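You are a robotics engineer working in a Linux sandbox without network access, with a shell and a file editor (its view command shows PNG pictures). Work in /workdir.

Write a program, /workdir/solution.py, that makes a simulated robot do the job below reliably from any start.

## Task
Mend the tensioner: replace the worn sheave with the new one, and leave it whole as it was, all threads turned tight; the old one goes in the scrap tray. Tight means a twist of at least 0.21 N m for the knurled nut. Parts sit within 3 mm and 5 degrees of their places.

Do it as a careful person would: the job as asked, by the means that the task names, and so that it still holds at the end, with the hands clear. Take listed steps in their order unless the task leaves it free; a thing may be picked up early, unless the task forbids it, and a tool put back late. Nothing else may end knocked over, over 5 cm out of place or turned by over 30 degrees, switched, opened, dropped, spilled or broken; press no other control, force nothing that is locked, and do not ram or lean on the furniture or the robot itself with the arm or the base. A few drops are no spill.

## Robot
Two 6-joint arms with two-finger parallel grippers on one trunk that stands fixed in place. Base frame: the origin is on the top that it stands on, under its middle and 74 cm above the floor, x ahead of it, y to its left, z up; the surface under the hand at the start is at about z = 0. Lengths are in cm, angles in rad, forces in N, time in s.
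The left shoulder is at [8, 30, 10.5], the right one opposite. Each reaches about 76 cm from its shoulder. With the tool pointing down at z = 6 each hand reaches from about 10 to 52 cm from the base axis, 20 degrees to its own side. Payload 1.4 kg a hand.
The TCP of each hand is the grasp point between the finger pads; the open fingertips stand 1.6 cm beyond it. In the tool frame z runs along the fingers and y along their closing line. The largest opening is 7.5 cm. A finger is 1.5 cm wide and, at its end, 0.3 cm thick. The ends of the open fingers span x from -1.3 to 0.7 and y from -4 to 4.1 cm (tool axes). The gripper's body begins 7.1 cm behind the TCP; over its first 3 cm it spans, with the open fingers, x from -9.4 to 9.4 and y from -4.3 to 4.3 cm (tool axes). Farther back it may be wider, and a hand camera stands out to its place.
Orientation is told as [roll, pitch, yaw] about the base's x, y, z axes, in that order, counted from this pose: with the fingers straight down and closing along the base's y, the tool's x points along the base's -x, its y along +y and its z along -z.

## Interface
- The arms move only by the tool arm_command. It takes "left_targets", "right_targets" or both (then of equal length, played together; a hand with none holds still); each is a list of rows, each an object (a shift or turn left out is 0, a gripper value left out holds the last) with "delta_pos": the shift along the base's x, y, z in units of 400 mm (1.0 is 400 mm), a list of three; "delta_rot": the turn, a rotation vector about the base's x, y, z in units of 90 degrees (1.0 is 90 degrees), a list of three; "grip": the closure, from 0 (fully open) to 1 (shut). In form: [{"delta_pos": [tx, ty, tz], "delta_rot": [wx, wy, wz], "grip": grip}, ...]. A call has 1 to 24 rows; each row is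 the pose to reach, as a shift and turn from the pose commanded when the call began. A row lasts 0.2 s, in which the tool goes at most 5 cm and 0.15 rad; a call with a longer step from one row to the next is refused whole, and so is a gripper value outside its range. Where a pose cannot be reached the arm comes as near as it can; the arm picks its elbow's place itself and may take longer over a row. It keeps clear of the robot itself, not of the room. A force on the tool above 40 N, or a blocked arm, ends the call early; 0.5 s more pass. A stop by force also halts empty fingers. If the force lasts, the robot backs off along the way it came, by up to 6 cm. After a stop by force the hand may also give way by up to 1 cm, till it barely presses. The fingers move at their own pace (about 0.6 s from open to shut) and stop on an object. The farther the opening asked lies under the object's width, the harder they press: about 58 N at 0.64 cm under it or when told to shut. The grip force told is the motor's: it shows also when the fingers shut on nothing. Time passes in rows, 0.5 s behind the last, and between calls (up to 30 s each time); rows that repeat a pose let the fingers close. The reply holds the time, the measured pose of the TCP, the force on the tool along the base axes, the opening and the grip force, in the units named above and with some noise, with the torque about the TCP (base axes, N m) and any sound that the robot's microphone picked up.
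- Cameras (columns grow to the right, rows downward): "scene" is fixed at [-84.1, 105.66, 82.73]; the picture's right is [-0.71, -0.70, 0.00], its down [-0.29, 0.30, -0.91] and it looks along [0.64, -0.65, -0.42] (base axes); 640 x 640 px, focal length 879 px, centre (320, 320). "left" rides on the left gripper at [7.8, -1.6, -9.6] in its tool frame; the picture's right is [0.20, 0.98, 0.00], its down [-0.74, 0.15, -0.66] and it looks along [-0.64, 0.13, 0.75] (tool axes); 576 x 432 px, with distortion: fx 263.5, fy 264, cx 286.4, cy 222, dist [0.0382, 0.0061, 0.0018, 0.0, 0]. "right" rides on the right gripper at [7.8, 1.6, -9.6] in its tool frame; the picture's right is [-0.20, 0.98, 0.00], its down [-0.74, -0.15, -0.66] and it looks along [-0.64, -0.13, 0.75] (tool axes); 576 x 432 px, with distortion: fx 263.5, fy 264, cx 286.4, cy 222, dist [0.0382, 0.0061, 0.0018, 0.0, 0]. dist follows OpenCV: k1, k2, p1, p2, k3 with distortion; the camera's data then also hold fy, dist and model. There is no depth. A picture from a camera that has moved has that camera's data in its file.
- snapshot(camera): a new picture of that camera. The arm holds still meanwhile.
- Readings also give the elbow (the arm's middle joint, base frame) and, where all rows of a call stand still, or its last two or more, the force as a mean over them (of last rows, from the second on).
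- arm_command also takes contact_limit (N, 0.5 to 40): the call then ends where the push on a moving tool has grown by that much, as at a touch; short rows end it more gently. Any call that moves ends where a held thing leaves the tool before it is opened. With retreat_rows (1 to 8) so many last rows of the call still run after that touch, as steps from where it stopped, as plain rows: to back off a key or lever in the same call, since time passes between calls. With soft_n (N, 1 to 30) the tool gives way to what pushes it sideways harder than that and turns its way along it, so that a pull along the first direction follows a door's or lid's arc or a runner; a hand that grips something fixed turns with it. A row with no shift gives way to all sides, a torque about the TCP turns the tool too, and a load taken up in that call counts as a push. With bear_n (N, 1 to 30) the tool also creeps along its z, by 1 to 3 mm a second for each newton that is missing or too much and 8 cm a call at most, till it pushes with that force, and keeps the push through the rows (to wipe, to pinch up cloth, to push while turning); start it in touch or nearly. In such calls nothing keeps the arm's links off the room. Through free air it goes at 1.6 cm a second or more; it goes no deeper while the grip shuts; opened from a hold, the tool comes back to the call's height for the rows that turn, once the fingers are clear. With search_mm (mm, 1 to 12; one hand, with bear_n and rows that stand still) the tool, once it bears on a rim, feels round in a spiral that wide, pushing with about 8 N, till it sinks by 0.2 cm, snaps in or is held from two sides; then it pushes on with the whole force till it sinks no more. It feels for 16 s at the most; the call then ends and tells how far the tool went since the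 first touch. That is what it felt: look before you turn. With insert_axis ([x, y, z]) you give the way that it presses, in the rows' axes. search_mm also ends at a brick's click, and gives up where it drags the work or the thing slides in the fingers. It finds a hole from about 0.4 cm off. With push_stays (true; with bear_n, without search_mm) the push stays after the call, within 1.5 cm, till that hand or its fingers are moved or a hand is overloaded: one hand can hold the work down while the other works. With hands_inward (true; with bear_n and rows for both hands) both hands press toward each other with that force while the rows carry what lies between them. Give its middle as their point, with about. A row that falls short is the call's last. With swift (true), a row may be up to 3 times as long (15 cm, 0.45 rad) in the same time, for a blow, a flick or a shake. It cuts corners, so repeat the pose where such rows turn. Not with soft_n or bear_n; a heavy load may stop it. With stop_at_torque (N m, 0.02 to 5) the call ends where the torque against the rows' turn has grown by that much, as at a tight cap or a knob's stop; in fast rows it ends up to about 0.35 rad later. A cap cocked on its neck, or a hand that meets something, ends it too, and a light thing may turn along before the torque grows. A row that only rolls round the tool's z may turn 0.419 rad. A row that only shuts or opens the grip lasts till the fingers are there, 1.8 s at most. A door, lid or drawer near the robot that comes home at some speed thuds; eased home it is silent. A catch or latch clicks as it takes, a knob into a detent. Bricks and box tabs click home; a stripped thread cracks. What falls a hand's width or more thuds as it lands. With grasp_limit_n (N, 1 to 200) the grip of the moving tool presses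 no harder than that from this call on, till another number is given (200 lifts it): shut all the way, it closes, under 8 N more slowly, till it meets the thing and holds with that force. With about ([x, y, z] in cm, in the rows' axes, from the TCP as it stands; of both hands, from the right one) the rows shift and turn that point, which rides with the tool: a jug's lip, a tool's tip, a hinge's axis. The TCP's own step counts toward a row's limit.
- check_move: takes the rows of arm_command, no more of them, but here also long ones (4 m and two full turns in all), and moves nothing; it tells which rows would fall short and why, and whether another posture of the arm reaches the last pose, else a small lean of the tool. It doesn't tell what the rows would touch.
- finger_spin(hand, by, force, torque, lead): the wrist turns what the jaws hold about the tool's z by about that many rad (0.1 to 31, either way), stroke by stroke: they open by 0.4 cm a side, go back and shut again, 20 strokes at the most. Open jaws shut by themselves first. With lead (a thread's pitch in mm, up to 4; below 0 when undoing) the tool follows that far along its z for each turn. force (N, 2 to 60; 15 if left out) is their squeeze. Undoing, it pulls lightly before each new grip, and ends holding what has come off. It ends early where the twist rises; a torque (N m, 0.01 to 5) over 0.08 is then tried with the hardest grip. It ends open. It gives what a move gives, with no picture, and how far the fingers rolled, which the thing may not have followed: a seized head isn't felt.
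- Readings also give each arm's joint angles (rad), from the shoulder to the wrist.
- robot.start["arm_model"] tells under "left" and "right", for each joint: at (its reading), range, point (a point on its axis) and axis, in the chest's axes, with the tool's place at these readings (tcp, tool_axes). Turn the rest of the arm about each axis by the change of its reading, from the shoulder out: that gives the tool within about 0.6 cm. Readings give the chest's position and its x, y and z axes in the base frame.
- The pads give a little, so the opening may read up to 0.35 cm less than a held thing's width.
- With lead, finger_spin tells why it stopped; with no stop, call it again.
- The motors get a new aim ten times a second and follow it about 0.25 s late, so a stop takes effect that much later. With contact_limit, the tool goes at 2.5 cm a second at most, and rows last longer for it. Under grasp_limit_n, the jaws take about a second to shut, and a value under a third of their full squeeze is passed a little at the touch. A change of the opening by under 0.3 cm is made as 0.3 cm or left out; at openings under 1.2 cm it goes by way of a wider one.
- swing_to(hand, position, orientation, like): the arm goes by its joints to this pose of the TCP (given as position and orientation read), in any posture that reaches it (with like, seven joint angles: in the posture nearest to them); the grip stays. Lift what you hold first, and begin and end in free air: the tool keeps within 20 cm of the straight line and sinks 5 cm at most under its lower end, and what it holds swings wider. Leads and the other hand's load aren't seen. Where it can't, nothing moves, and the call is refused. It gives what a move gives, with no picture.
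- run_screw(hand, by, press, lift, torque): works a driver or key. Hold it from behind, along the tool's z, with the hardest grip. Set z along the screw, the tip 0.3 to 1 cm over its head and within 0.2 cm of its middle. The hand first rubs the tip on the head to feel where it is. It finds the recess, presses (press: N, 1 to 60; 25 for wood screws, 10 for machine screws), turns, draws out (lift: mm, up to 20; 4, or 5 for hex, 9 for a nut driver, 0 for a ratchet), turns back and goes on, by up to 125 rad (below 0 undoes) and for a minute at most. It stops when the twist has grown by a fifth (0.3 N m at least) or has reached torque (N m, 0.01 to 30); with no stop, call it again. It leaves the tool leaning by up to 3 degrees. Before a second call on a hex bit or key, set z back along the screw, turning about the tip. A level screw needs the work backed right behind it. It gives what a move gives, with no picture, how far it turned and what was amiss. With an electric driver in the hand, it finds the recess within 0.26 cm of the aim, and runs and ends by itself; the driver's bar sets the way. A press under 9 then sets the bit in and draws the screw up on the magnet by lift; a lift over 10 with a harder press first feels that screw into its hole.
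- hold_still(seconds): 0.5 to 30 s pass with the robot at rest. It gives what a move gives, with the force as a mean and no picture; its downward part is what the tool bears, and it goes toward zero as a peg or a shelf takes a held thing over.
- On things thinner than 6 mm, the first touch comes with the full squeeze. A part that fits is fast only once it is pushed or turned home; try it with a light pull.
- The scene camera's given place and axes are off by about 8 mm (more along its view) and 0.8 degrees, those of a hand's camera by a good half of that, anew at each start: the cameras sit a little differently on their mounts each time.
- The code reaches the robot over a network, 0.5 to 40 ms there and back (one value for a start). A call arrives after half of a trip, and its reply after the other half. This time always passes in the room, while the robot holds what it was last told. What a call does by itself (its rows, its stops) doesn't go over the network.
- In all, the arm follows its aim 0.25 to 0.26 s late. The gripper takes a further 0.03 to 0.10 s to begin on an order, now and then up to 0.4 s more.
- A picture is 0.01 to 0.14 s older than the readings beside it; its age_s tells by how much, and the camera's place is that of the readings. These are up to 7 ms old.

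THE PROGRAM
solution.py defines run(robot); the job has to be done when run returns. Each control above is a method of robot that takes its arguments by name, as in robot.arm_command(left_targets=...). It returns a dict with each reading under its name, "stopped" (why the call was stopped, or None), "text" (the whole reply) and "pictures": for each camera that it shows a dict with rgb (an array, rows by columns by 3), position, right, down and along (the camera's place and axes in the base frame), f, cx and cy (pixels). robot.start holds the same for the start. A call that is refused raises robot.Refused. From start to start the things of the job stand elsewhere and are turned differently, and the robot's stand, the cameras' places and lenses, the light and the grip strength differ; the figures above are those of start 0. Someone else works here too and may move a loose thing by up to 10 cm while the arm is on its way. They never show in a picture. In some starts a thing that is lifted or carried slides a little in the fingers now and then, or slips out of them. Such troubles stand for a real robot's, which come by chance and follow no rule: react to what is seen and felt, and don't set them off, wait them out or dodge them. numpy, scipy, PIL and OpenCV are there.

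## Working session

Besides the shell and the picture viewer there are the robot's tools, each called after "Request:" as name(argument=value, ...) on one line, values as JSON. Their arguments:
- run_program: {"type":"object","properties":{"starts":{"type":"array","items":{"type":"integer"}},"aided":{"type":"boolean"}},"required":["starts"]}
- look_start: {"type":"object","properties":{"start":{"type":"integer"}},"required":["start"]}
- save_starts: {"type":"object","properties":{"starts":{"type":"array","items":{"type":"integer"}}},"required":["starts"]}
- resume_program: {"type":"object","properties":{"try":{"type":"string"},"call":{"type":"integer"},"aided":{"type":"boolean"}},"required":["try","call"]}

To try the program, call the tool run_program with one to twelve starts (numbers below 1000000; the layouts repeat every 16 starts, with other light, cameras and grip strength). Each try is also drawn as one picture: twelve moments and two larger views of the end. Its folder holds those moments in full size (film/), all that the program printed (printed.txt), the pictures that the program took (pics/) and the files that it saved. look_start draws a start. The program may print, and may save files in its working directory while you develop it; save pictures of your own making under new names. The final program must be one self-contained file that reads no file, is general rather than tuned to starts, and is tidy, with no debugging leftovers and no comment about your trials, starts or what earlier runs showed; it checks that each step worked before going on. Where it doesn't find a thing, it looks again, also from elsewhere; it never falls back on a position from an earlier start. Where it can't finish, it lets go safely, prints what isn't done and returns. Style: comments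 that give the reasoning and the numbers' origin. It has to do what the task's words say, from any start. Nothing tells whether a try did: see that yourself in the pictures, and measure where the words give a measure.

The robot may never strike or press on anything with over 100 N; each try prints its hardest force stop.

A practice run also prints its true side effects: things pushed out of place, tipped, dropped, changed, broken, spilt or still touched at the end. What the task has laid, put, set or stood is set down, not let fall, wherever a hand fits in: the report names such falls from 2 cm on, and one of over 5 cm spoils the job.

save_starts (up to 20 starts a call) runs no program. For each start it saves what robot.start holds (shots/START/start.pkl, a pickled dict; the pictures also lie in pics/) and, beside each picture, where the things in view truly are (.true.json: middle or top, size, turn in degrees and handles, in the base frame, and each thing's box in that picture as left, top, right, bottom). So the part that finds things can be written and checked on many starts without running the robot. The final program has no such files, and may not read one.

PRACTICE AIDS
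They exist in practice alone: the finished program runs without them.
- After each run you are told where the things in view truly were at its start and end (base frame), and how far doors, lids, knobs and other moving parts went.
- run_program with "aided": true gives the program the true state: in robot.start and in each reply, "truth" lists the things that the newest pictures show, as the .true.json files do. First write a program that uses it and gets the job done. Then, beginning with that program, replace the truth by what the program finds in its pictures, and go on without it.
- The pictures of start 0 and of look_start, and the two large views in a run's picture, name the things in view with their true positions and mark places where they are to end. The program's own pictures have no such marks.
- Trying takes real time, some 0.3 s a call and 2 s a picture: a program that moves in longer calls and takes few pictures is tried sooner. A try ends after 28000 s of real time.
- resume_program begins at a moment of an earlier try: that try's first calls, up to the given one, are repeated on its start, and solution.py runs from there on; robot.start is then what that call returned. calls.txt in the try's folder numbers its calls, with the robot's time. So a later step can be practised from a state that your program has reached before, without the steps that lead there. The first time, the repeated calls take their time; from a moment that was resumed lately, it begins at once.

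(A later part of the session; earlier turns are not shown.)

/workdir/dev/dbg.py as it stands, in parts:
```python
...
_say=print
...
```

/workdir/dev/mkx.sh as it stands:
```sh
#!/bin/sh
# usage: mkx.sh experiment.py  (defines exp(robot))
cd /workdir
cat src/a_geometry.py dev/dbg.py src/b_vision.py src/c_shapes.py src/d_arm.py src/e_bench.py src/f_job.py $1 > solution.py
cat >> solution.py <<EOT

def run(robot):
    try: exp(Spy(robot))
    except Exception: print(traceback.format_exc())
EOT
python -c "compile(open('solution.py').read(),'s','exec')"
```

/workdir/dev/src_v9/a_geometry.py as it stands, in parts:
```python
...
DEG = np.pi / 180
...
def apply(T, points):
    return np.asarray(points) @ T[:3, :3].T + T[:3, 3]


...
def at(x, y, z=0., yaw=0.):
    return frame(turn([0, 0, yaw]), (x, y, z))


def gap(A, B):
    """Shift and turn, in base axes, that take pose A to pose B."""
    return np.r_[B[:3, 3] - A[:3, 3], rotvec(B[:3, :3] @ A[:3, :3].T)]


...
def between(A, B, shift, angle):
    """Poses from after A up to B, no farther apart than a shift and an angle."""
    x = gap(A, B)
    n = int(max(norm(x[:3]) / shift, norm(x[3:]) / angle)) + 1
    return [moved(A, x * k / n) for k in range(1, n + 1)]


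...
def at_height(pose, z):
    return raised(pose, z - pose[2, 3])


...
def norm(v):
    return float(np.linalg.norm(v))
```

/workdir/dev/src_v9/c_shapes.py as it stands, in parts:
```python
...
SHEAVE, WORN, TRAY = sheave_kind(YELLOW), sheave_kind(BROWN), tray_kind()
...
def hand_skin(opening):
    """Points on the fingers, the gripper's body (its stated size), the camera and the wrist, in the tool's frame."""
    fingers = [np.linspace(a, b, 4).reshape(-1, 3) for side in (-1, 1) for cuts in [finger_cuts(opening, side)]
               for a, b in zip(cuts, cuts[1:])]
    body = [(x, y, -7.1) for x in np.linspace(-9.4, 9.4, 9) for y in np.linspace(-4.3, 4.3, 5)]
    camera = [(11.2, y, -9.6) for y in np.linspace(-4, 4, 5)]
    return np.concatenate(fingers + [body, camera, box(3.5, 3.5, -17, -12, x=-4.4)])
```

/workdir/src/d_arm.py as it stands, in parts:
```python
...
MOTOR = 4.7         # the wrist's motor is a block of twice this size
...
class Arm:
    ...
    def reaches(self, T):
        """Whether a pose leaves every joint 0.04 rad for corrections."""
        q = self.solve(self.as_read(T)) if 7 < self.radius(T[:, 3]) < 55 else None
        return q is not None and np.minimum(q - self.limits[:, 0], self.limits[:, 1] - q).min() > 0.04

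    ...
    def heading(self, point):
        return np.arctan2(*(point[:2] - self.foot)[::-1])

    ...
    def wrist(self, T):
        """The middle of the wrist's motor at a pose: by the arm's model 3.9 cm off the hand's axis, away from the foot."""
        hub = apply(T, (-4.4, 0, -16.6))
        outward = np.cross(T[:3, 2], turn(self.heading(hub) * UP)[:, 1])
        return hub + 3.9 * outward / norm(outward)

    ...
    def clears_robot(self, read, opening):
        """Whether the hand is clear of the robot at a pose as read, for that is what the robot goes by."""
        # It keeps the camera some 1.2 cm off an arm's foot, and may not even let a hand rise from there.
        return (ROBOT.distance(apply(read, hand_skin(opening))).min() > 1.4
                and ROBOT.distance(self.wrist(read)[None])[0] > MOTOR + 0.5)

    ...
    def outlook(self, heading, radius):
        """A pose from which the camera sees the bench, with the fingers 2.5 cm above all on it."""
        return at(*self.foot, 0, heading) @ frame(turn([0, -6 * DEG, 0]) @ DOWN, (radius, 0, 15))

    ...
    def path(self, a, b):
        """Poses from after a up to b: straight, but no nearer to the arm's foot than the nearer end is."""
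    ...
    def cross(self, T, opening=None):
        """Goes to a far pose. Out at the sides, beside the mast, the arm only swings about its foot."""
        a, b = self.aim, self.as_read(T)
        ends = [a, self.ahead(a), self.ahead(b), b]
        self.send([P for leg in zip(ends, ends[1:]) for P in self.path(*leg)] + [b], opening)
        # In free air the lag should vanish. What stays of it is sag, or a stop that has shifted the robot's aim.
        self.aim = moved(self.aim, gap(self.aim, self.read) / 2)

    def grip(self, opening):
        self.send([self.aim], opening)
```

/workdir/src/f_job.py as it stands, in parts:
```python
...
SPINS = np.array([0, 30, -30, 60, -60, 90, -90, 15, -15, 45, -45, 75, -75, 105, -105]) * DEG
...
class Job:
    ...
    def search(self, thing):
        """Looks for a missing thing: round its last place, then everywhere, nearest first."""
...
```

Request:
run_program(starts=[42001,42002,42004,42007,42011,42014], aided=true)

```text
start 42001: the program ran to its end; ended at 1107 s after 718 calls; force stops 0; side effects: none; picture: runs/055_start42001/film.png
truly, at the start (base frame, cm): sheave middle [30.5, 0.5, 3.0], turned -90.0 degrees; sheave middle [30.5, -10.5, 3.0], turned -90.0 degrees; sheave middle [30.5, 0.5, 6.3], turned -90.0 degrees; shaft spacer middle [30.5, 0.5, 8.0], turned -90.0 degrees; sheave middle [31.9, 20.1, 1.2], turned 78.0 degrees; shaft spacer middle [30.5, -10.5, 8.0], turned -90.0 degrees; tie bar middle [30.5, -5.0, 9.0], turned -90.0 degrees; knurled nut middle [30.5, 0.5, 10.2], turned -90.0 degrees; knurled nut middle [30.5, -10.5, 10.2], turned -90.0 degrees; worn sheave middle [30.5, -10.5, 6.3], turned -90.0 degrees; scrap top [23.9, -25.7, 0.4], turned -91.0 degrees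; scrap tray middle [23.9, -25.7, 1.6], turned -91.0 degrees; tensioner leaflet middle [56.4, -6.4, 13.3], turned -74.0 degrees; sheave grease tin middle [68.0, 40.0, 3.8], turned -131.0 degrees; repair clipboard middle [63.0, -53.0, 0.6], turned -99.0 degrees
truly, at the end (base frame, cm): sheave middle [30.5, 0.5, 3.0], turned -90.0 degrees; sheave middle [30.5, -10.5, 3.0], turned -90.0 degrees; sheave middle [30.5, 0.5, 6.3], turned -90.0 degrees; shaft spacer middle [30.5, 0.5, 8.0], turned -90.0 degrees; sheave middle [30.5, -10.5, 6.3], turned 45.0 degrees; shaft spacer middle [30.5, -10.5, 8.0], turned -85.0 degrees; tie bar middle [30.5, -5.0, 9.0], turned -91.0 degrees; knurled nut middle [30.5, 0.5, 10.2], turned -112.0 degrees; knurled nut middle [30.5, -10.5, 10.2], turned 169.0 degrees; worn sheave middle [23.9, -25.7, 1.6], turned -52.0 degrees; scrap top [23.9, -25.7, 0.4], turned -91.0 degrees; scrap tray middle [23.9, -25.7, 1.6], turned -91.0 degrees; repair clipboard middle [63.0, -53.0, 0.6], turned -99.0 degrees; tensioner leaflet middle [56.4, -6.4, 13.3], turned -74.0 degrees
done 1

start 42002: the program ran to its end; ended at 836 s after 396 calls; force stops 0; side effects: none; picture: runs/055_start42002/film.png
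truly, at the start (base frame, cm): sheave middle [30.5, 0.5, 3.0], turned -90.0 degrees; sheave middle [30.5, -10.5, 3.0], turned -90.0 degrees; sheave middle [30.5, 0.5, 6.3], turned -90.0 degrees; sheave middle [9.3, 12.9, 1.2], turned -123.0 degrees; shaft spacer middle [30.5, -10.5, 8.0], turned -90.0 degrees; tie bar middle [30.5, -5.0, 9.0], turned -90.0 degrees; knurled nut middle [30.5, 0.5, 10.2], turned -90.0 degrees; knurled nut middle [30.5, -10.5, 10.2], turned -90.0 degrees; worn sheave middle [30.5, -10.5, 6.3], turned -90.0 degrees; scrap top [22.5, -33.6, 0.4], turned -107.0 degrees; scrap tray middle [22.5, -33.6, 1.6], turned -107.0 degrees; sheave grease tin middle [68.0, 40.0, 3.8], turned -131.0 degrees; tensioner leaflet middle [63.3, 7.9, 13.3], turned -90.0 degrees; repair clipboard middle [63.0, -53.0, 0.6], turned -99.0 degrees
truly, at the end (base frame, cm): sheave middle [30.5, 0.5, 3.0], turned -90.0 degrees; shaft spacer middle [30.5, 0.5, 4.7], turned -90.0 degrees; sheave middle [30.5, -10.5, 3.0], turned -90.0 degrees; shaft spacer middle [30.5, -10.5, 4.7], turned -89.0 degrees; sheave middle [30.5, 0.5, 6.3], turned -90.0 degrees; shaft spacer middle [30.5, 0.5, 8.0], turned -90.0 degrees; sheave middle [9.3, 12.9, 1.2], turned -123.0 degrees; shaft spacer middle [23.7, -6.9, 1.1], turned -72.0 degrees; tie bar middle [17.7, -9.7, 0.5], turned -91.0 degrees; knurled nut middle [29.7, 12.3, 0.7], turned -148.0 degrees; knurled nut middle [29.6, -21.8, 0.7], turned 176.0 degrees; worn sheave middle [30.5, -10.5, 6.3], turned -89.0 degrees; scrap top [22.5, -33.6, 0.4], turned -107.0 degrees; scrap tray middle [22.5, -33.6, 1.6], turned -107.0 degrees; sheave grease tin middle [68.0, 40.0, 3.8], turned -131.0 degrees; repair clipboard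 middle [63.0, -53.0, 0.6], turned -99.0 degrees
given up it did not work to put the right upper spacer on the bench 2

start 42004: the program ran to its end; ended at 1002 s after 538 calls; force stops 0; side effects: none; picture: runs/055_start42004/film.png
truly, at the start (base frame, cm): sheave middle [25.5, 0.5, 3.0], turned -90.0 degrees; sheave middle [25.5, -10.5, 3.0], turned -90.0 degrees; sheave middle [25.5, 0.5, 6.3], turned -90.0 degrees; sheave middle [9.0, 14.1, 1.2], turned -131.0 degrees; tie bar middle [25.5, -5.0, 9.0], turned -90.0 degrees; knurled nut middle [25.5, 0.5, 10.2], turned -90.0 degrees; knurled nut middle [25.5, -10.5, 10.2], turned -90.0 degrees; worn sheave middle [25.5, -10.5, 6.3], turned -90.0 degrees; scrap top [25.1, -28.5, 0.4], turned -88.0 degrees; scrap tray middle [25.1, -28.5, 1.6], turned -88.0 degrees; tensioner leaflet middle [49.1, 8.7, 13.3], turned -86.0 degrees; repair clipboard middle [58.0, -53.0, 0.6], turned -99.0 degrees; sheave grease tin middle [63.0, 40.0, 3.8], turned -131.0 degrees
truly, at the end (base frame, cm): 
given up it did not work to put the new sheave on the tensioner 2

start 42007: the program ran to its end; ended at 1290 s after 740 calls; force stops 0; side effects: none; picture: runs/055_start42007/film.png
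truly, at the start (base frame, cm): sheave middle [30.5, 15.5, 3.0], turned -90.0 degrees; sheave middle [30.5, 4.5, 3.0], turned -90.0 degrees; sheave middle [30.5, 15.5, 6.3], turned -90.0 degrees; shaft spacer middle [30.5, 15.5, 8.0], turned -90.0 degrees; sheave middle [28.9, 33.1, 1.2], turned 111.0 degrees; shaft spacer middle [30.5, 4.5, 8.0], turned -90.0 degrees; tie bar middle [30.5, 10.0, 9.0], turned -90.0 degrees; knurled nut middle [30.5, 15.5, 10.2], turned -90.0 degrees; knurled nut middle [30.5, 4.5, 10.2], turned -90.0 degrees; worn sheave middle [30.5, 4.5, 6.3], turned -90.0 degrees; scrap top [27.6, -11.7, 0.4], turned -102.0 degrees; tensioner leaflet middle [53.6, 21.3, 13.3], turned -100.0 degrees; scrap tray middle [27.6, -11.7, 1.6], turned -102.0 degrees; repair clipboard middle [63.0, -38.0, 0.6], turned -99.0 degrees; sheave grease tin middle [68.0, 55.0, 3.8], turned -131.0 degrees
truly, at the end (base frame, cm): sheave middle [30.5, 15.5, 3.0], turned -90.0 degrees; sheave middle [30.5, 4.5, 3.0], turned -90.0 degrees; sheave middle [30.5, 15.5, 6.3], turned -90.0 degrees; shaft spacer middle [30.5, 15.5, 8.0], turned -90.0 degrees; sheave middle [30.5, 4.5, 6.3], turned 58.0 degrees; shaft spacer middle [30.5, 4.5, 8.0], turned -70.0 degrees; tie bar middle [30.5, 10.0, 9.0], turned -89.0 degrees; knurled nut middle [30.5, 15.5, 10.2], turned 34.0 degrees; knurled nut middle [30.5, 4.5, 10.2], turned 19.0 degrees; worn sheave middle [27.7, -11.7, 1.6], turned -105.0 degrees; scrap top [27.6, -11.7, 0.4], turned -102.0 degrees; scrap tray middle [27.6, -11.7, 1.6], turned -102.0 degrees; tensioner leaflet middle [53.6, 21.3, 13.3], turned -100.0 degrees; repair clipboard middle [63.0, -38.0, 0.6], turned -99.0 degrees
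done 4

start 42011: the program ran to its end; ended at 1334 s after 799 calls; force stops 0; side effects: none; picture: runs/055_start42011/film.png
truly, at the start (base frame, cm): sheave middle [30.5, 10.5, 3.0], turned -90.0 degrees; sheave middle [30.5, -0.5, 3.0], turned -90.0 degrees; sheave middle [30.5, 10.5, 6.3], turned -90.0 degrees; shaft spacer middle [30.5, 10.5, 8.0], turned -90.0 degrees; sheave middle [33.4, 31.2, 1.2], turned 11.0 degrees; shaft spacer middle [30.5, -0.5, 8.0], turned -90.0 degrees; tie bar middle [30.5, 5.0, 9.0], turned -90.0 degrees; knurled nut middle [30.5, 10.5, 10.2], turned -90.0 degrees; knurled nut middle [30.5, -0.5, 10.2], turned -90.0 degrees; worn sheave middle [30.5, -0.5, 6.3], turned -90.0 degrees; scrap top [24.9, -21.8, 0.4], turned -67.0 degrees; scrap tray middle [24.9, -21.8, 1.6], turned -67.0 degrees; repair clipboard middle [63.0, -43.0, 0.6], turned -99.0 degrees; tensioner leaflet middle [52.5, -1.4, 13.3], turned -107.0 degrees; sheave grease tin middle [68.0, 50.0, 3.8], turned -131.0 degrees
truly, at the end (base frame, cm): sheave middle [30.5, 10.5, 3.0], turned -91.0 degrees; sheave middle [30.5, -0.5, 3.0], turned -90.0 degrees; sheave middle [30.5, 10.5, 6.3], turned -91.0 degrees; shaft spacer middle [30.5, 10.5, 8.0], turned -93.0 degrees; sheave middle [30.5, -0.5, 6.3], turned -41.0 degrees; shaft spacer middle [30.5, -0.5, 8.0], turned -91.0 degrees; tie bar middle [30.4, 5.0, 9.0], turned -90.0 degrees; knurled nut middle [30.5, 10.5, 10.2], turned -121.0 degrees; knurled nut middle [30.5, -0.5, 10.2], turned -64.0 degrees; worn sheave middle [24.9, -21.8, 1.6], turned -119.0 degrees; scrap top [24.9, -21.8, 0.4], turned -67.0 degrees; scrap tray middle [24.9, -21.8, 1.6], turned -67.0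 degrees; repair clipboard middle [63.0, -43.0, 0.6], turned -99.0 degrees; sheave grease tin middle [68.0, 50.0, 3.8], turned -131.0 degrees
done 3

start 42014: the program ran to its end; ended at 1413 s after 824 calls; force stops 0; side effects: sb nut0 was dropped, not set down; sb bar was dropped, not set down; sb nut1 was dropped, not set down; picture: runs/055_start42014/film.png
truly, at the start (base frame, cm): sheave middle [30.5, 15.5, 3.0], turned -90.0 degrees; sheave middle [30.5, 4.5, 3.0], turned -90.0 degrees; sheave middle [30.5, 15.5, 6.3], turned -90.0 degrees; sheave middle [21.3, 35.4, 1.2], turned -24.0 degrees; tie bar middle [30.5, 10.0, 9.0], turned -90.0 degrees; knurled nut middle [30.5, 15.5, 10.2], turned -90.0 degrees; knurled nut middle [30.5, 4.5, 10.2], turned -90.0 degrees; worn sheave middle [30.5, 4.5, 6.3], turned -90.0 degrees; scrap tray middle [30.4, -18.9, 1.6], turned -84.0 degrees; tensioner leaflet middle [56.0, 20.1, 13.3], turned -83.0 degrees; repair clipboard middle [63.0, -38.0, 0.6], turned -99.0 degrees; sheave grease tin middle [68.0, 55.0, 3.8], turned -131.0 degrees
truly, at the end (base frame, cm): sheave middle [30.5, 15.5, 3.0], turned -90.0 degrees; sheave middle [30.5, 4.5, 3.0], turned -90.0 degrees; sheave middle [30.5, 15.5, 6.3], turned -89.0 degrees; shaft spacer middle [30.5, 15.5, 8.0], turned -90.0 degrees; sheave middle [30.5, 4.5, 6.3], turned -150.0 degrees; shaft spacer middle [30.5, 4.5, 8.0], turned 111.0 degrees; tie bar middle [30.4, 9.9, 9.0], turned -90.0 degrees; knurled nut middle [30.5, 15.5, 10.2], turned -166.0 degrees; knurled nut middle [30.5, 4.5, 10.2], turned -129.0 degrees; worn sheave middle [30.3, -18.8, 1.6], turned -121.0 degrees; scrap top [30.4, -18.9, 0.4], turned -84.0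 degrees; scrap tray middle [30.4, -18.9, 1.6], turned -84.0 degrees; tensioner leaflet middle [56.0, 20.1, 13.3], turned -83.0 degrees; repair clipboard middle [63.0, -38.0, 0.6], turned -99.0 degrees
done 4
```

```bash
cd /workdir; for s in 42002 42004; do echo == $s; grep -n "DROP\|!!!\|STEP\|drag\|turned to" runs/055_start$s/log.txt | cut -c1-170 | tail -32; done
```

```text
== 42002
50:STEP right nut on the bench call 37 real 47 cpu 10
169:STEP left nut on the bench call 130 real 175 cpu 15
287:STEP tie bar on the bench call 223 real 295 cpu 19
301:DROP tie bar [19.84 -9.25 12.82] 7
304:!!! Trying again: dropped on purpose.
1013:STEP right upper spacer on the bench call 273 real 450 cpu 74
1029:DROP right upper spacer [26.95 -6.57 12.41] 12
1032:!!! Trying again: dropped on purpose.
1133:!!! Trying again: the right upper spacer is not where it was.
1137:!!! Trying again: the right upper spacer is not where it was.
1235:!!! Trying again: the right upper spacer is not where it was.
1262:!!! Trying again: the right upper spacer is not where it was.
1321:!!! Trying again: the right upper spacer is not where it was.
1425:!!! Trying again: the right upper spacer is not where it was.
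1464:!!! Trying again: the right upper spacer is not where it was.
1572:!!! Trying again: the right upper spacer is not where it was.
1614:!!! Trying again: the right upper spacer is not where it was.
1615:       drag [-3.46 -2.    0.  ] [2.54 0.84 2.75] [ 0.13 -0.12 -0.98] 91.4767409379447
1652:!!! Trying again: the right upper spacer is not where it was.
1656:!!! Trying again: the right upper spacer is not where it was.
1724:       drag [-3.46 -2.    0.  ] [2.12 0.05 2.51] [ 0.5   0.03 -0.87] -44.45228686190328
1940:!!! Trying again: the right upper spacer is not where it was.
1983:!!! Trying again: the right upper spacer is not where it was.
2091:!!! Trying again: the right upper spacer is not where it was.
2092:!!! Given up it did not work to put the right upper spacer on the bench
== 42004
301:DROP tie bar [16.68 -5.72 12.25] 3
304:!!! Trying again: dropped on purpose.
1105:STEP right upper spacer on the bench call 283 real 482 cpu 78
1119:DROP right upper spacer [ 25.2  -16.38  12.42] 5
1122:!!! Trying again: dropped on purpose.
1214:!!! Trying again: the right upper spacer is not where it was.
1287:       drag [-4.  0.  0.] [-0.13 -2.46  2.73] [ 0.12  0.07 -0.99] 3.4424083606272635
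1559:!!! Trying again: something blocks the hand.
1595:!!! Trying again: the right upper spacer is not where it was.
1734:!!! Trying again: the right upper spacer is not where it was.
1865:!!! Trying again: the right upper spacer is not where it was.
1988:!!! Trying again: the right upper spacer is not where it was.
2068:       drag [-4.  0.  0.] [-0.64 -2.3   2.83] [ 0.13 -0.06 -0.99] -56.320246257296
2383:STEP worn sheave in the scrap tray call 441 real 1049 cpu 307
2421:STEP new sheave on the tensioner call 467 real 1071 cpu 310
2434:!!! Trying again: the right arm stopped: out of reach.
2436:!!! Trying again: the right arm stopped: out of reach.
2438:!!! Trying again: the right arm stopped: out of reach.
2440:!!! Trying again: the right arm stopped: out of reach.
2442:!!! Trying again: the right arm stopped: out of reach.
2444:!!! Trying again: the right arm stopped: out of reach.
2446:!!! Trying again: the right arm stopped: out of reach.
2448:!!! Trying again: the right arm stopped: out of reach.
2450:!!! Trying again: the right arm stopped: out of reach.
2452:!!! Trying again: the right arm stopped: out of reach.
2454:!!! Trying again: the right arm stopped: out of reach.
2456:!!! Trying again: the right arm stopped: out of reach.
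2458:!!! Trying again: the right arm stopped: out of reach.
2460:!!! Trying again: the right arm stopped: out of reach.
2462:!!! Trying again: the right arm stopped: out of reach.
2464:!!! Trying again: the right arm stopped: out of reach.
2465:!!! Given up it did not work to put the new sheave on the tensioner
```

View /workdir/runs/055_start42002/film.png

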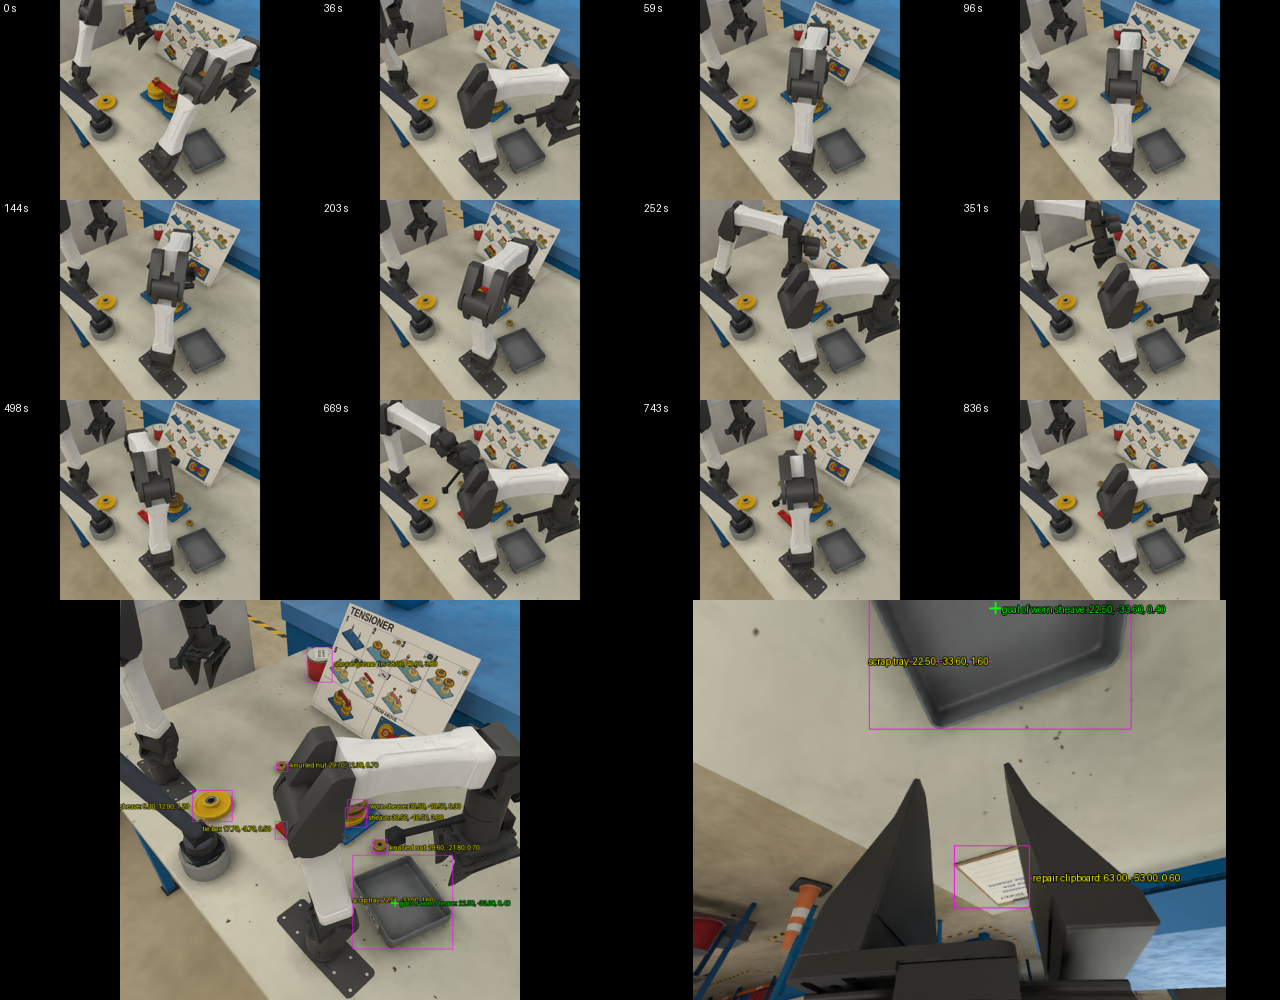

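View /workdir/runs/055_start42004/film.png

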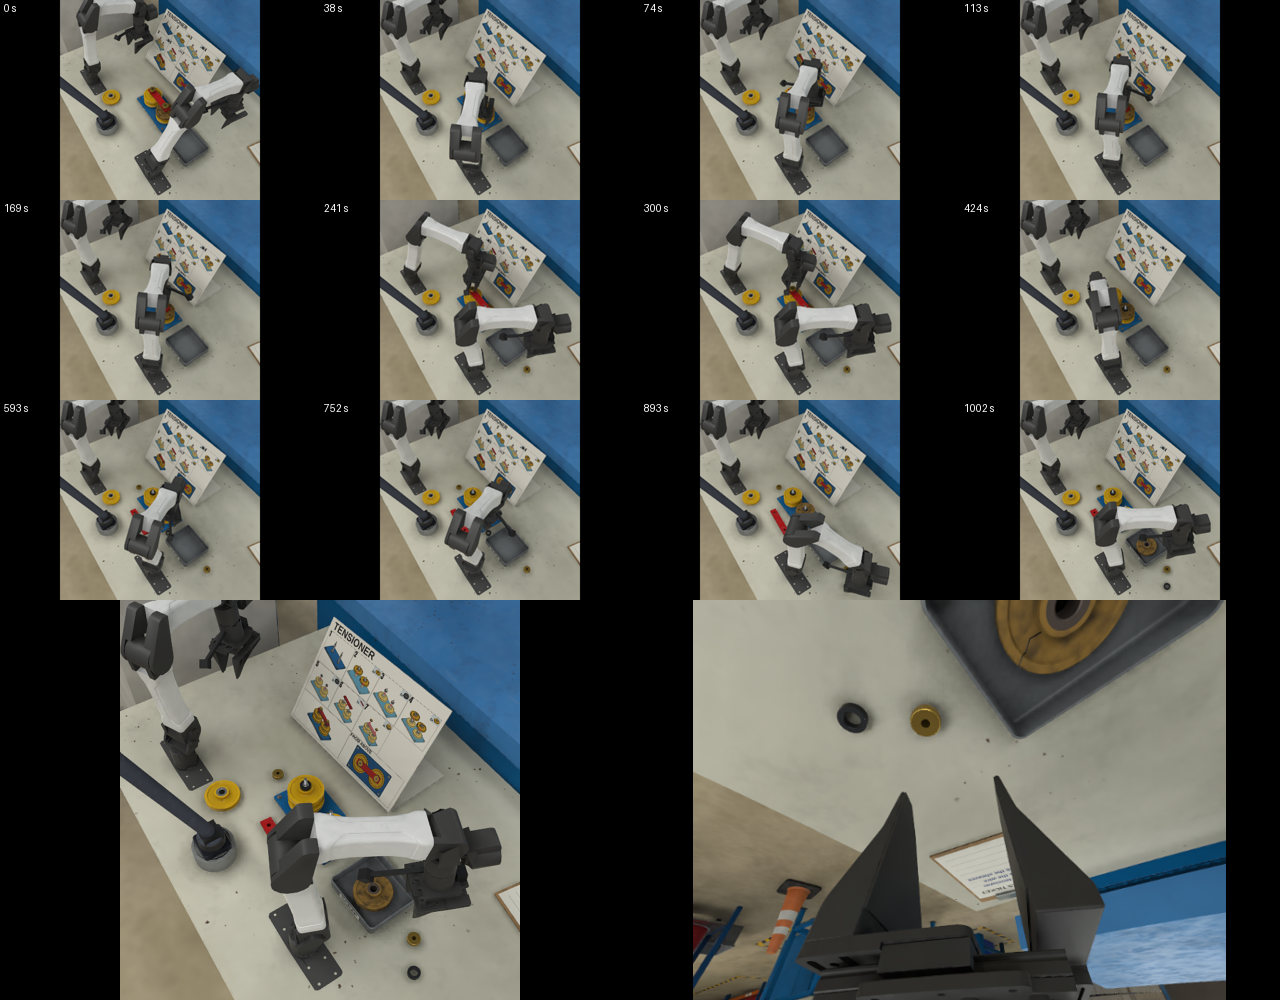

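```bash
cd /workdir; sed -n '2421,2440p' runs/055_start42004/log.txt | cut -c1-420; head -12 runs/055_start42004/log.txt | cut -c1-200
```

```text
STEP new sheave on the tensioner call 467 real 1071 cpu 310
   [469] t=930.4 r pos [ 24.93 -28.95  13.73] spin 61 lag [-0.04  0.05 -0.02] [ 0.1 -0.4  0.1] F [-0.7 -0.3 -2.4] w 5.21 0.2   
   [470] t=935.7 r pos [12.59 13.23 13.51] spin 15 lag [-0.08 -0.02 -0.3 ] [-0.2  0.1  0.2] F [ 2.1 11.7  5.1] w 5.21 0.0   
   [471] t=936.9 r pos [ 9.02 13.58 13.71] spin 15 lag [ 0.13  0.   -0.01] [-0.   0.1 -0.1] F [0.9 1.4 0.4] w 5.21 0.1   
   [472] t=938.4 r pos [ 8.92 13.35  8.78] spin 15 lag [-0.01 -0.18 -0.34] [-0.5  0.2  0.1] F [-1.4 -7.  -3. ] w 5.21 0.1   
  look 131 [473] r pos [ 8.89 13.4   8.75] surprise [-0.01 -0.   -0.08] [-0.2 -0.1  0. ] sd 0.09 0/0 | new sheave 132/135 [ 8.91 13.97 -0.  ] | left nut 26/26 [23.94 11.96 -0.  ]
   [474] t=940.3 r pos [ 8.9  13.63  5.45] spin 15 lag [-0.09 -0.1  -0.16] [-0.3  0.1  0.1] F [0.1 2.6 0. ] w 5.21 0.1   
  look 132 [475] r pos [ 8.91 13.66  5.43] surprise [-0.   -0.   -0.05] [-0.3 -0.1  0. ] sd 0.09 0/0 | new sheave 150/153 [ 8.94 14.   -0.  ] | left nut 8/9 [23.93 11.97 -0.  ]
   [476] t=942.0 r pos [ 8.86 13.76  3.68] spin 15 lag [-0.24  0.09  0.43] [ 0.4 -0.   0.2] F [ -0.4 -10.2  -1.7] w 5.21 0.0   
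   [477] t=943.0 r pos [ 8.97 13.61  3.07] spin 15 lag [-0.29  0.11  0.4 ] [ 0.3 -0.   0.2] F [0.6 6.1 2.5] w 5.21 0.1   
  look 133 [478] r pos [ 8.99 13.62  3.07] surprise [-0.   -0.   -0.03] [-0.3 -0.1  0. ] sd 0.09 0/0 | new sheave 155/159 [ 9.01 13.96 -0.  ]
   [479] t=944.6 r pos [ 9.01 13.68  3.05] spin 15 lag [-0.25  0.18  0.37] [0.5 0.1 0.1] F [ 0.  -2.7  0. ] w 3.46 58.8   
   [480] t=949.2 r pos [ 8.92 13.63 13.89] spin 15 lag [-0.12  0.02 -1.38] [-0.4  0.1  0.2] F [-0.7 -8.1 -5.7] w 3.46 58.8   ['right hand out of reach, approached as far as the arm can: row 20 (row 20: the arm would meet the other arm; short by 0.6 cm and 0.0 rad)']
!!! Trying again: the right arm stopped: out of reach.
   [481] t=950.0 r pos [ 8.92 13.63 13.91] spin 15 lag [-0.03  0.06 -1.36] [ 0.1  0.  -0. ] F [ 0.  -3.6 -2.1] w 3.46 58.2   ['right hand out of reach, approached as far as the arm can: row 1 (row 1: the arm would meet the other arm; short by 1.4 cm and 0.0 rad)']
!!! Trying again: the right arm stopped: out of reach.
   [482] t=950.9 r pos [ 8.91 13.64 13.91] spin 15 lag [-0.04  0.07 -1.36] [0. 0. 0.] F [-0.3 -3.5 -2.8] w 3.46 59.2   ['right hand out of reach, approached as far as the arm can: row 1 (row 1: the arm would meet the other arm; short by 1.3 cm and 0.0 rad)']
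!!! Trying again: the right arm stopped: out of reach.
   [483] t=951.7 r pos [ 8.91 13.64 13.91] spin 15 lag [-0.03  0.06 -1.36] [0. 0. 0.] F [-0.1 -3.5 -3.1] w 3.46 58.3   ['right hand out of reach, approached as far as the arm can: row 1 (row 1: the arm would meet the other arm; short by 1.3 cm and 0.0 rad)']
!!! Trying again: the right arm stopped: out of reach.
   [2] t=1.2 l pos [30.87 29.71 13.54] spin 1 lag [ 0.01  0.   -0.15] [0. 0. 0.] F [-0.8 -0.4 -1.6] w 7.49 0.0   
   [3] t=3.0 l pos [25.92 39.29 14.91] spin 0 lag [-0.01  0.   -0.09] [ 0.1  0.3 -0.2] F [1.7 0.5 0.4] w 7.49 0.0   
   [4] t=4.2 r pos [ 39.84 -29.59  13.41] spin -1 lag [ 0.    0.01 -0.3 ] [ 0.1  0.3 -0. ] F [9.3 0.  2.7] w 7.49 0.1   
   [5] t=7.9 r pos [ 12.1  -15.03  14.94] spin 0 lag [ 0.12  0.15 -0.06] [ 0.4  0.1 -0.1] F [1.2 0.8 2.3] w 7.49 0.0   
      truth: sheave [25.5, 0.5, 3.0] y-90.0 t0; sheave [25.5, -10.5, 3.0] y-90.0 t0; sheave [25.5, 0.5, 6.3] y-90.0 t0; shaft spacer [25.5, 0.5, 8.0] y-90.0 t0; sheave [9.0, 14.1, 1.2] y-131.0 t0; tie
  look 0 [6] r pos [ 13.01 -10.3   14.41] surprise [ 0.92  4.74 -0.55] [-2.4  0.6 -3.1] sd 0.12 224/240
   [7] t=10.7 r pos [ 20.02 -22.67  14.94] spin 1 lag [-0.1  -0.17 -0.06] [-0.4  0.2  0.3] F [-1.8  0.2 -1.9] w 7.49 0.0   
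      truth: shaft spacer [25.5, -10.5, 8.0] y-90.0 t0
  look 1 [8] r pos [ 20.33 -20.87  14.61] surprise [ 0.33  1.8  -0.35] [-0.4  1.7  0.2] sd 0.09 260/273
   [9] t=13.8 r pos [ 25.82 -39.29  14.85] spin 1 lag [-0.11  0.02 -0.15] [-0.1  0.4  0.5] F [-1.6  0.2 -0.6] w 7.49 0.2   
   [10] t=16.4 l pos [20.1  22.49 15.09] spin 1 lag [-0.02  0.01  0.09] [-0.5 -0.3  0.8] F [1.4 0.  0.9] w 7.49 0.1   
      truth: repair clipboard [58.0, -53.0, 0.6] y-99.0 t0
```

```bash
cd /workdir; sed -n '1029,1330p' runs/055_start42002/log.txt | grep -v "  spot" | cut -c1-300 | head -60
```

```text
DROP right upper spacer [26.95 -6.57 12.41] 12
   [289] t=476.9 r pos [25.75 -5.26 14.32] spin -5 lag [ 0.19 -0.15  0.08] [-0.1 -0.5 -0.2] F [-0.2 -0.9 -0.4] w 3.55 0.0   ['heard: thud']
   [290] t=478.0 r pos [25.75 -5.24 14.33] spin -5 lag [ 0.18 -0.13  0.09] [ 0.2 -0.3 -0.3] F [0.4 0.8 0.6] w 0.0 43.5   
!!! Trying again: dropped on purpose.
   [291] t=479.6 r pos [ 20.9  -11.28  15.11] spin 0 lag [0.28 0.08 0.11] [ 0.2  0.5 -0.2] F [1.4 1.  0.5] w 7.49 0.1   
      truth: shaft spacer [26.8, -6.1, 1.7] y-81.0 t0
  look 80 [292] r pos [ 20.89 -11.29  15.09] surprise [ 0.03 -0.02  0.02] [-0.   0.  -0.2] sd 0.04 289/300 | tie bar 80/80 [ 18.01 -10.04   0.  ] yaw 89.1 | new sheave 43/44 [ 9.47 12.51  0.  ] | right nut 36/36 [ 29.96 -22.07  -0.  ] | left nut 24/24 [29.87 11.98 -0.  ]
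   [293] t=486.1 r pos [ 17.5  -15.21  15.02] spin 0 lag [-0.03  0.09  0.01] [ 0.2 -0.3  0.1] F [-0.1 -2.7 -1.7] w 7.49 0.1   
  look 81 [294] r pos [ 17.49 -15.22  15.01] surprise [-0.   -0.01  0.02] [ 0.   0.  -0.2] sd 0.05 236/255 | tie bar 92/92 [ 17.97 -10.03   0.  ] yaw 89.1 | new sheave 52/57 [ 9.47 12.5   0.  ] | scrap tray 15/37 [ 22.96 -33.98  -0.  ] yaw 74.0 | right nut 31/33 [ 29.93 -22.1   -0.  ] | left nut 27/
   [295] t=497.6 r pos [26.06 -7.15 13.71] spin 105 lag [-0.21 -0.15 -0.07] [ 0.8  0.2 -0.1] F [-0.9 -1.8 -0.4] w 4.29 0.0   
   [296] t=498.9 r pos [26.28 -7.   10.34] spin 105 lag [-0.   0.   0.2] [ 0.  -0.1 -0. ] F [0.5 0.8 0.9] w 4.29 0.1   
  look 82 [297] r pos [26.19 -6.86 10.32] surprise [-0.1   0.08  0.01] [ 0.2 -0.1  0.1] sd 0.03 318/328 | tie bar 87/87 [ 17.99 -10.04   0.  ] yaw 89.2 | new sheave 1/1 [ 9.45 12.56  0.  ] | left nut 26/28 [29.9  12.05 -0.  ] | right upper spacer 4/40 [25.91 -7.11  2.38] tilt 6
!!! Trying again: the right upper spacer is not where it was.
   [298] t=504.7 r pos [26.2  -6.89 13.58] spin 105 lag [ 0.01 -0.02 -0.2 ] [-0.4  0.2  0. ] F [ 0.1 -0.3 -1.2] w 4.29 0.0   
   [299] t=509.9 r pos [ 30.68 -10.94  13.65] spin 0 lag [-0.06 -0.06 -0.1 ] [-0.6  0.5  0.2] F [-0.1 -0.3  0.4] w 4.29 0.1   
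  look 83 [300] r pos [ 30.71 -10.96  13.66] surprise [-0.01  0.03  0.02] [-0.   0.1  0.2] sd 0.03 300/311 | right nut 17/19 [ 29.91 -22.06  -0.  ] | left nut 22/23 [29.89 12.03 -0.  ] | right upper spacer 1/1 [ 30.85 -10.81   7.46] tilt 4
!!! Trying again: the right upper spacer is not where it was.
   [301] t=511.6 r pos [ 24.69 -15.46  15.08] spin 0 lag [0.19 0.14 0.08] [0.4 0.2 0.3] F [1.5 0.9 1.8] w 7.49 0.1   
  look 84 [302] r pos [ 24.71 -15.52  15.08] surprise [ 0.03 -0.05  0.02] [ 0.  -0.  -0.1] sd 0.04 298/305 | tie bar 63/63 [ 17.99 -10.07   0.  ] yaw 89.2 | scrap tray 23/30 [ 22.89 -34.09  -0.  ] yaw 73.2 | right nut 38/38 [ 29.96 -22.08  -0.  ] | left nut 21/22 [29.87 11.95 -0.  ]
   [303] t=518.9 r pos [ 20.62 -18.62  15.11] spin 0 lag [0.07 0.05 0.1 ] [ 0.6 -0.1 -0.1] F [1.4 0.3 1.9] w 7.49 0.0   
  look 85 [304] r pos [ 20.64 -18.6   15.1 ] surprise [ 0.04 -0.02  0.01] [ 0.   0.1 -0.1] sd 0.05 233/245 | tie bar 92/92 [ 17.99 -10.02  -0.  ] yaw 89.1 | scrap tray 42/54 [ 22.9  -34.03  -0.  ] yaw 73.3 | right nut 35/36 [ 29.94 -22.08  -0.  ] | right upper spacer 24/24 [26.79 -6.67  1.61] tilt 2
   [305] t=528.7 r pos [26.34 -7.29 13.71] spin 90 lag [-0.04 -0.16 -0.04] [ 0.6 -0.4 -0.7] F [-0.9 -1.4 -1. ] w 4.29 0.1   
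   [306] t=530.0 r pos [26.28 -7.22 10.45] spin 90 lag [-0.1  -0.09  0.29] [-0.1 -0.1  0.3] F [ 0.6 -1.8  0.4] w 4.29 0.0   
  look 86 [307] r pos [26.27 -7.13 10.43] surprise [ 0.06  0.04 -0.01] [ 0.  -0.2 -0. ] sd 0.03 293/298 | tie bar 89/89 [ 18.   -10.05  -0.  ] yaw 89.1 | new sheave 19/19 [ 9.46 12.47  0.  ] | left nut 20/20 [29.9  11.99 -0.  ] | right upper spacer 5/34 [26.03 -6.94  2.38] tilt 9
!!! Trying again: the right upper spacer is not where it was.
   [308] t=535.9 r pos [26.42 -7.23 13.52] spin 91 lag [ 0.14 -0.09 -0.24] [-0.3  0.  -0.1] F [-0.8  1.   0.5] w 4.29 0.0   
   [309] t=540.6 r pos [ 30.44 -11.24  13.82] spin 1 lag [-0.01 -0.15  0.  ] [-0.7  0.1  0.6] F [1.2 1.3 1.5] w 4.29 0.0   
  look 87 [310] r pos [ 30.38 -11.26  13.86] surprise [-0.02  0.02  0.03] [-0.   0.1  0.2] sd 0.03 305/322 | left nut 21/23 [29.83 12.   -0.  ] | right upper spacer 2/17 [ 31.   -10.7    7.43] tilt 11
!!! Trying again: the right upper spacer is not where it was.
   [311] t=549.5 r pos [25.89 -6.   13.67] spin -77 lag [-0.13 -0.02 -0.06] [0.  0.3 0.2] F [-0.3 -2.8 -1.2] w 4.29 0.1   
   [312] t=550.8 r pos [25.91 -5.98  9.51] spin -77 lag [-0.1   0.01  0.25] [ 0.2 -0.1  0.1] F [ 0.  -1.   1.6] w 4.29 0.1   
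  look 88 [313] r pos [26.03 -6.11  9.61] surprise [ 0.12 -0.1   0.11] [ 0.1 -0.1 -0.1] sd 0.03 301/360 | tie bar 23/23 [ 17.99 -10.05  -0.  ] yaw 89.1 | scrap tray 53/59 [ 22.81 -34.44  -0.  ] yaw 73.8 | right nut 31/35 [ 29.91 -22.03  -0.  ] | right upper spacer 51/59 [27.02 -6.32  1.22] tilt 1
   [314] t=561.9 r pos [26.14 -5.83  5.14] spin -77 lag [-0.05 -0.01  0.21] [ 0.2 -0.  -0.6] F [-0.2 -6.5  0. ] w 4.29 0.0   
      truth: shaft spacer [30.5, 0.5, 4.7] y-90.0 t0; shaft spacer [30.5, -10.5, 4.7] y-90.0 t0
  look 89 [315] r pos [26.09 -5.89  5.21] surprise [ 0.01 -0.07  0.17] [ 0.5  0.  -0.1] sd 0.03 360/472 | tie bar 62/62 [ 17.99 -10.02  -0.  ] yaw 89.2 | scrap tray 56/59 [ 23.21 -34.59  -0.  ] yaw 74.1 | right nut 22/24 [ 29.85 -21.94  -0.  ] | right upper spacer 37/47 [26.9  -6.22  1.31] tilt 1
   [316] t=572.2 r pos [26.03 -5.78  2.98] spin -76 lag [ 0.01 -0.04  0.07] [ 0.1 -0.1 -0.2] F [-0.6 -0.1  0.5] w 4.29 0.0   
  look 90 [317] r pos [26.01 -5.82  2.92] surprise [ 0.01 -0.07  0.07] [ 0.2 -0.3 -0. ] sd 0.03 295/416 | tie bar 87/87 [ 18.01 -10.07  -0.  ] yaw 89.1 | scrap tray 56/60 [ 23.29 -34.64  -0.  ] yaw 73.3 | right nut 18/21 [ 29.89 -21.97  -0.  ] | right upper spacer 20/48 [26.8  -6.42  1.24] tilt 4
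!!! Trying again: the right upper spacer is not where it was.
   [318] t=583.2 r pos [26.07 -5.79 13.38] spin -76 lag [ 0.05  0.04 -0.34] [-0.2  0.1  0.1] F [ 0.2  0.3 -1.1] w 4.29 0.1   
   [319] t=587.8 r pos [ 21.74 -12.14  14.99] spin 0 lag [ 0.11  0.09 -0.01] [ 0.2 -0.4  0. ] F [3.6 4.2 3.9] w 7.49 0.0   
  look 91 [320] r pos [ 21.75 -12.09  14.96] surprise [0.01 0.   0.02] [-0.   0.  -0.1] sd 0.04 282/293 | tie bar 77/77 [ 18.   -10.04  -0.  ] yaw 89.2 | new sheave 25/25 [ 9.45 12.53  0.  ] | scrap tray 7/12 [ 23.5  -34.25  -0.  ] yaw 73.0 | right nut 36/36 [ 29.96 -22.07  -0.  ] | left nut 4/4 [29
```

```bash
cd /workdir; cat > dev/pinch.py <<'EOF'
import re,pickle
def exp(robot):
    job=Job(robot); arm,other=job.arms
    rng=np.random.default_rng(0); res=[]
    for rest in ((25,22),(40,28),(50,30)):
        other.cross(other.outlook(rest[0]*DEG,rest[1]))
        _say('rest',rest,other.read[:3,3].round(1),other.joints.round(2))
        arm.cross(arm.outlook(72*DEG,33),5.2)
        def ok(G):
            T=arm.aim
            top=at_height(G,15.5)
            aims=list(arm.path(T,top))[2::3]+[top]+between(top,G,2.5,1)
            rows=[{'delta_pos':(x[:3]/40).tolist(),'delta_rot':(x[3:]/(90*DEG)).tolist()} for x in (gap(T,A) for A in aims)]
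            t=robot.check_move(right_targets=rows)['text']
            m=re.search(r'fall short: row ([\d, ]+) \(row \d+: ([^;]*);',t)
            return '.' if not m else m.group(2)
        n=0
        while n<110:
            x,y=rng.uniform(-2,24),rng.uniform(9,21); lean=rng.choice([8,14,20,30]); spin=rng.choice(SPINS)
            G=at(x,y,0,arm.heading(np.array([x,y]))+spin)@SHEAVE.grip(lean*DEG); top=at_height(G,15.5)
            if not(arm.reaches(G) and arm.reaches(top) and arm.clears_robot(top,5.2) and arm.clears_robot(G,5.2)): continue
            n+=1
            d1=np.linalg.norm(apply(top,hand_skin(5.2))[:,:2]-other.foot,axis=1).min(); d2=norm(arm.wrist(top)[:2]-other.foot)-MOTOR
            res.append((rest,x,y,lean,spin/DEG,d1,d2,ok(G)))
        R=[r for r in res if r[0]==rest]
        bad=[r for r in R if 'other arm' in r[-1]]
        _say(' reasons',{k:sum(r[-1]==k for r in R) for k in set(r[-1] for r in R)})
        _say(' blocked by other arm, largest gaps',sorted([(round(min(r[5],r[6]),1),round(r[5],1),round(r[6],1),round(r[1]),round(r[2])) for r in bad])[::-1][:6])
        _say(' free, smallest gaps',sorted([(round(min(r[5],r[6]),1),round(r[5],1),round(r[6],1),round(r[1]),round(r[2])) for r in R if r[-1]=='.'])[:6])
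    pickle.dump(res,open('res.pkl','wb'))
EOF
sh dev/mkx.sh dev/pinch.py;  sed -n '1330,2092p' runs/055_start42002/log.txt | grep -v "  spot\|^   \[" | sed -E 's/surprise.*sd //; s/\| (tie bar|new sheave|scrap tray|right nut|left nut)[^|]*//g' | cut -c1-200 | head -70
```

```text
  look 92 [322] r pos [ 18.49 -15.92  15.1 ] 0.05 230/250 | right upper spacer 28/29 [26.75 -6.67  1.62] tilt 2
  look 93 [325] r pos [26.29 -6.71 10.06] 0.03 309/314 | right upper spacer 3/47 [25.97 -6.95  2.14] tilt 4
!!! Trying again: the right upper spacer is not where it was.
  look 94 [328] r pos [ 30.2  -11.02  13.86] 0.04 295/321 | right upper spacer 1/16 [ 31.03 -10.67   7.42] tilt 12
!!! Trying again: the right upper spacer is not where it was.
  look 95 [332] l pos [26.06 -5.99  9.61] 0.03 362/423 | right upper spacer 44/50 [27.04 -6.35  1.2 ] tilt 1
  look 96 [337] l pos [26.13 -5.73  5.23] 0.03 438/563 | right upper spacer 27/40 [27.04 -6.33  1.23] tilt 0
  look 97 [342] l pos [26.   -6.    2.94] 0.03 375/492 | right upper spacer 7/33 [27.01 -6.41  1.17] tilt 1
!!! Trying again: the right upper spacer is not where it was.
  look 98 [347] r pos [ 25.15 -12.34  12.09] 0.03 270/278 | right upper spacer 1/59 [ 25.03 -12.13   4.21] tilt 12
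!!! Trying again: the right upper spacer is not where it was.
       drag [-3.46 -2.    0.  ] [2.54 0.84 2.75] [ 0.13 -0.12 -0.98] 91.4767409379447
  look 99 [352] r pos [29.   -5.1  10.51] 0.03 309/313 | right upper spacer 20/26 [27.26 -6.43  1.93] tilt 8
!!! Trying again: the right upper spacer is not where it was.
  look 100 [355] r pos [ 30.71 -10.82  13.54] 0.03 293/300 | right upper spacer 6/14 [ 30.84 -10.8    7.03] tilt 4
!!! Trying again: the right upper spacer is not where it was.
  look 101 [357] r pos [ 24.75 -15.55  14.89] 0.04 295/306 
  look 102 [359] r pos [ 20.8  -18.57  15.13] 0.05 232/247 | right upper spacer 22/22 [26.61 -6.87  1.89] tilt 2
       drag [-3.46 -2.    0.  ] [2.12 0.05 2.51] [ 0.5   0.03 -0.87] -44.45228686190328
  look 103 [362] r pos [28.64 -4.93  9.91] 0.03 394/413 | right upper spacer 56/66 [26.91 -6.3   1.39] tilt 2
  look 104 [364] r pos [28.47 -4.9   6.09] 0.02 410/484 | right upper spacer 61/76 [27.   -6.32  1.24] tilt 1
      truth: shaft spacer [23.7, -6.9, 1.1] y-72.0 t39
  look 105 [376] r pos [ 18.49 -14.3   14.97] 0.04 253/274 
  look 106 [378] r pos [ 21.24 -10.78  14.97] 0.04 294/306 | right upper spacer 37/41 [24.08 -7.47  1.32] tilt 40
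  look 107 [381] r pos [23.8  -8.35  8.95] 0.02 252/280 | right upper spacer 31/46 [23.79 -6.85  0.83] tilt 73
!!! Trying again: the right upper spacer is not where it was.
  look 108 [385] r pos [23.23 -7.5   8.46] 0.04 312/340 | right upper spacer 44/66 [23.55 -7.24  1.64] tilt 137
  look 109 [387] r pos [23.04 -7.14  4.7 ] 0.03 308/345 | right upper spacer 35/78 [23.78 -7.26  1.49] tilt 143
!!! Trying again: the right upper spacer is not where it was.
  look 110 [390] r pos [ 18.69 -13.44  15.04] 0.04 264/284 
  look 111 [392] r pos [21.43 -9.81 15.13] 0.04 314/320 | right upper spacer 38/40 [23.57 -7.32  1.78] tilt 137
  look 112 [395] r pos [23.15 -7.74  9.08] 0.04 258/275 | right upper spacer 19/53 [23.87 -7.52  1.74] tilt 152
!!! Trying again: the right upper spacer is not where it was.
!!! Given up it did not work to put the right upper spacer on the bench
```

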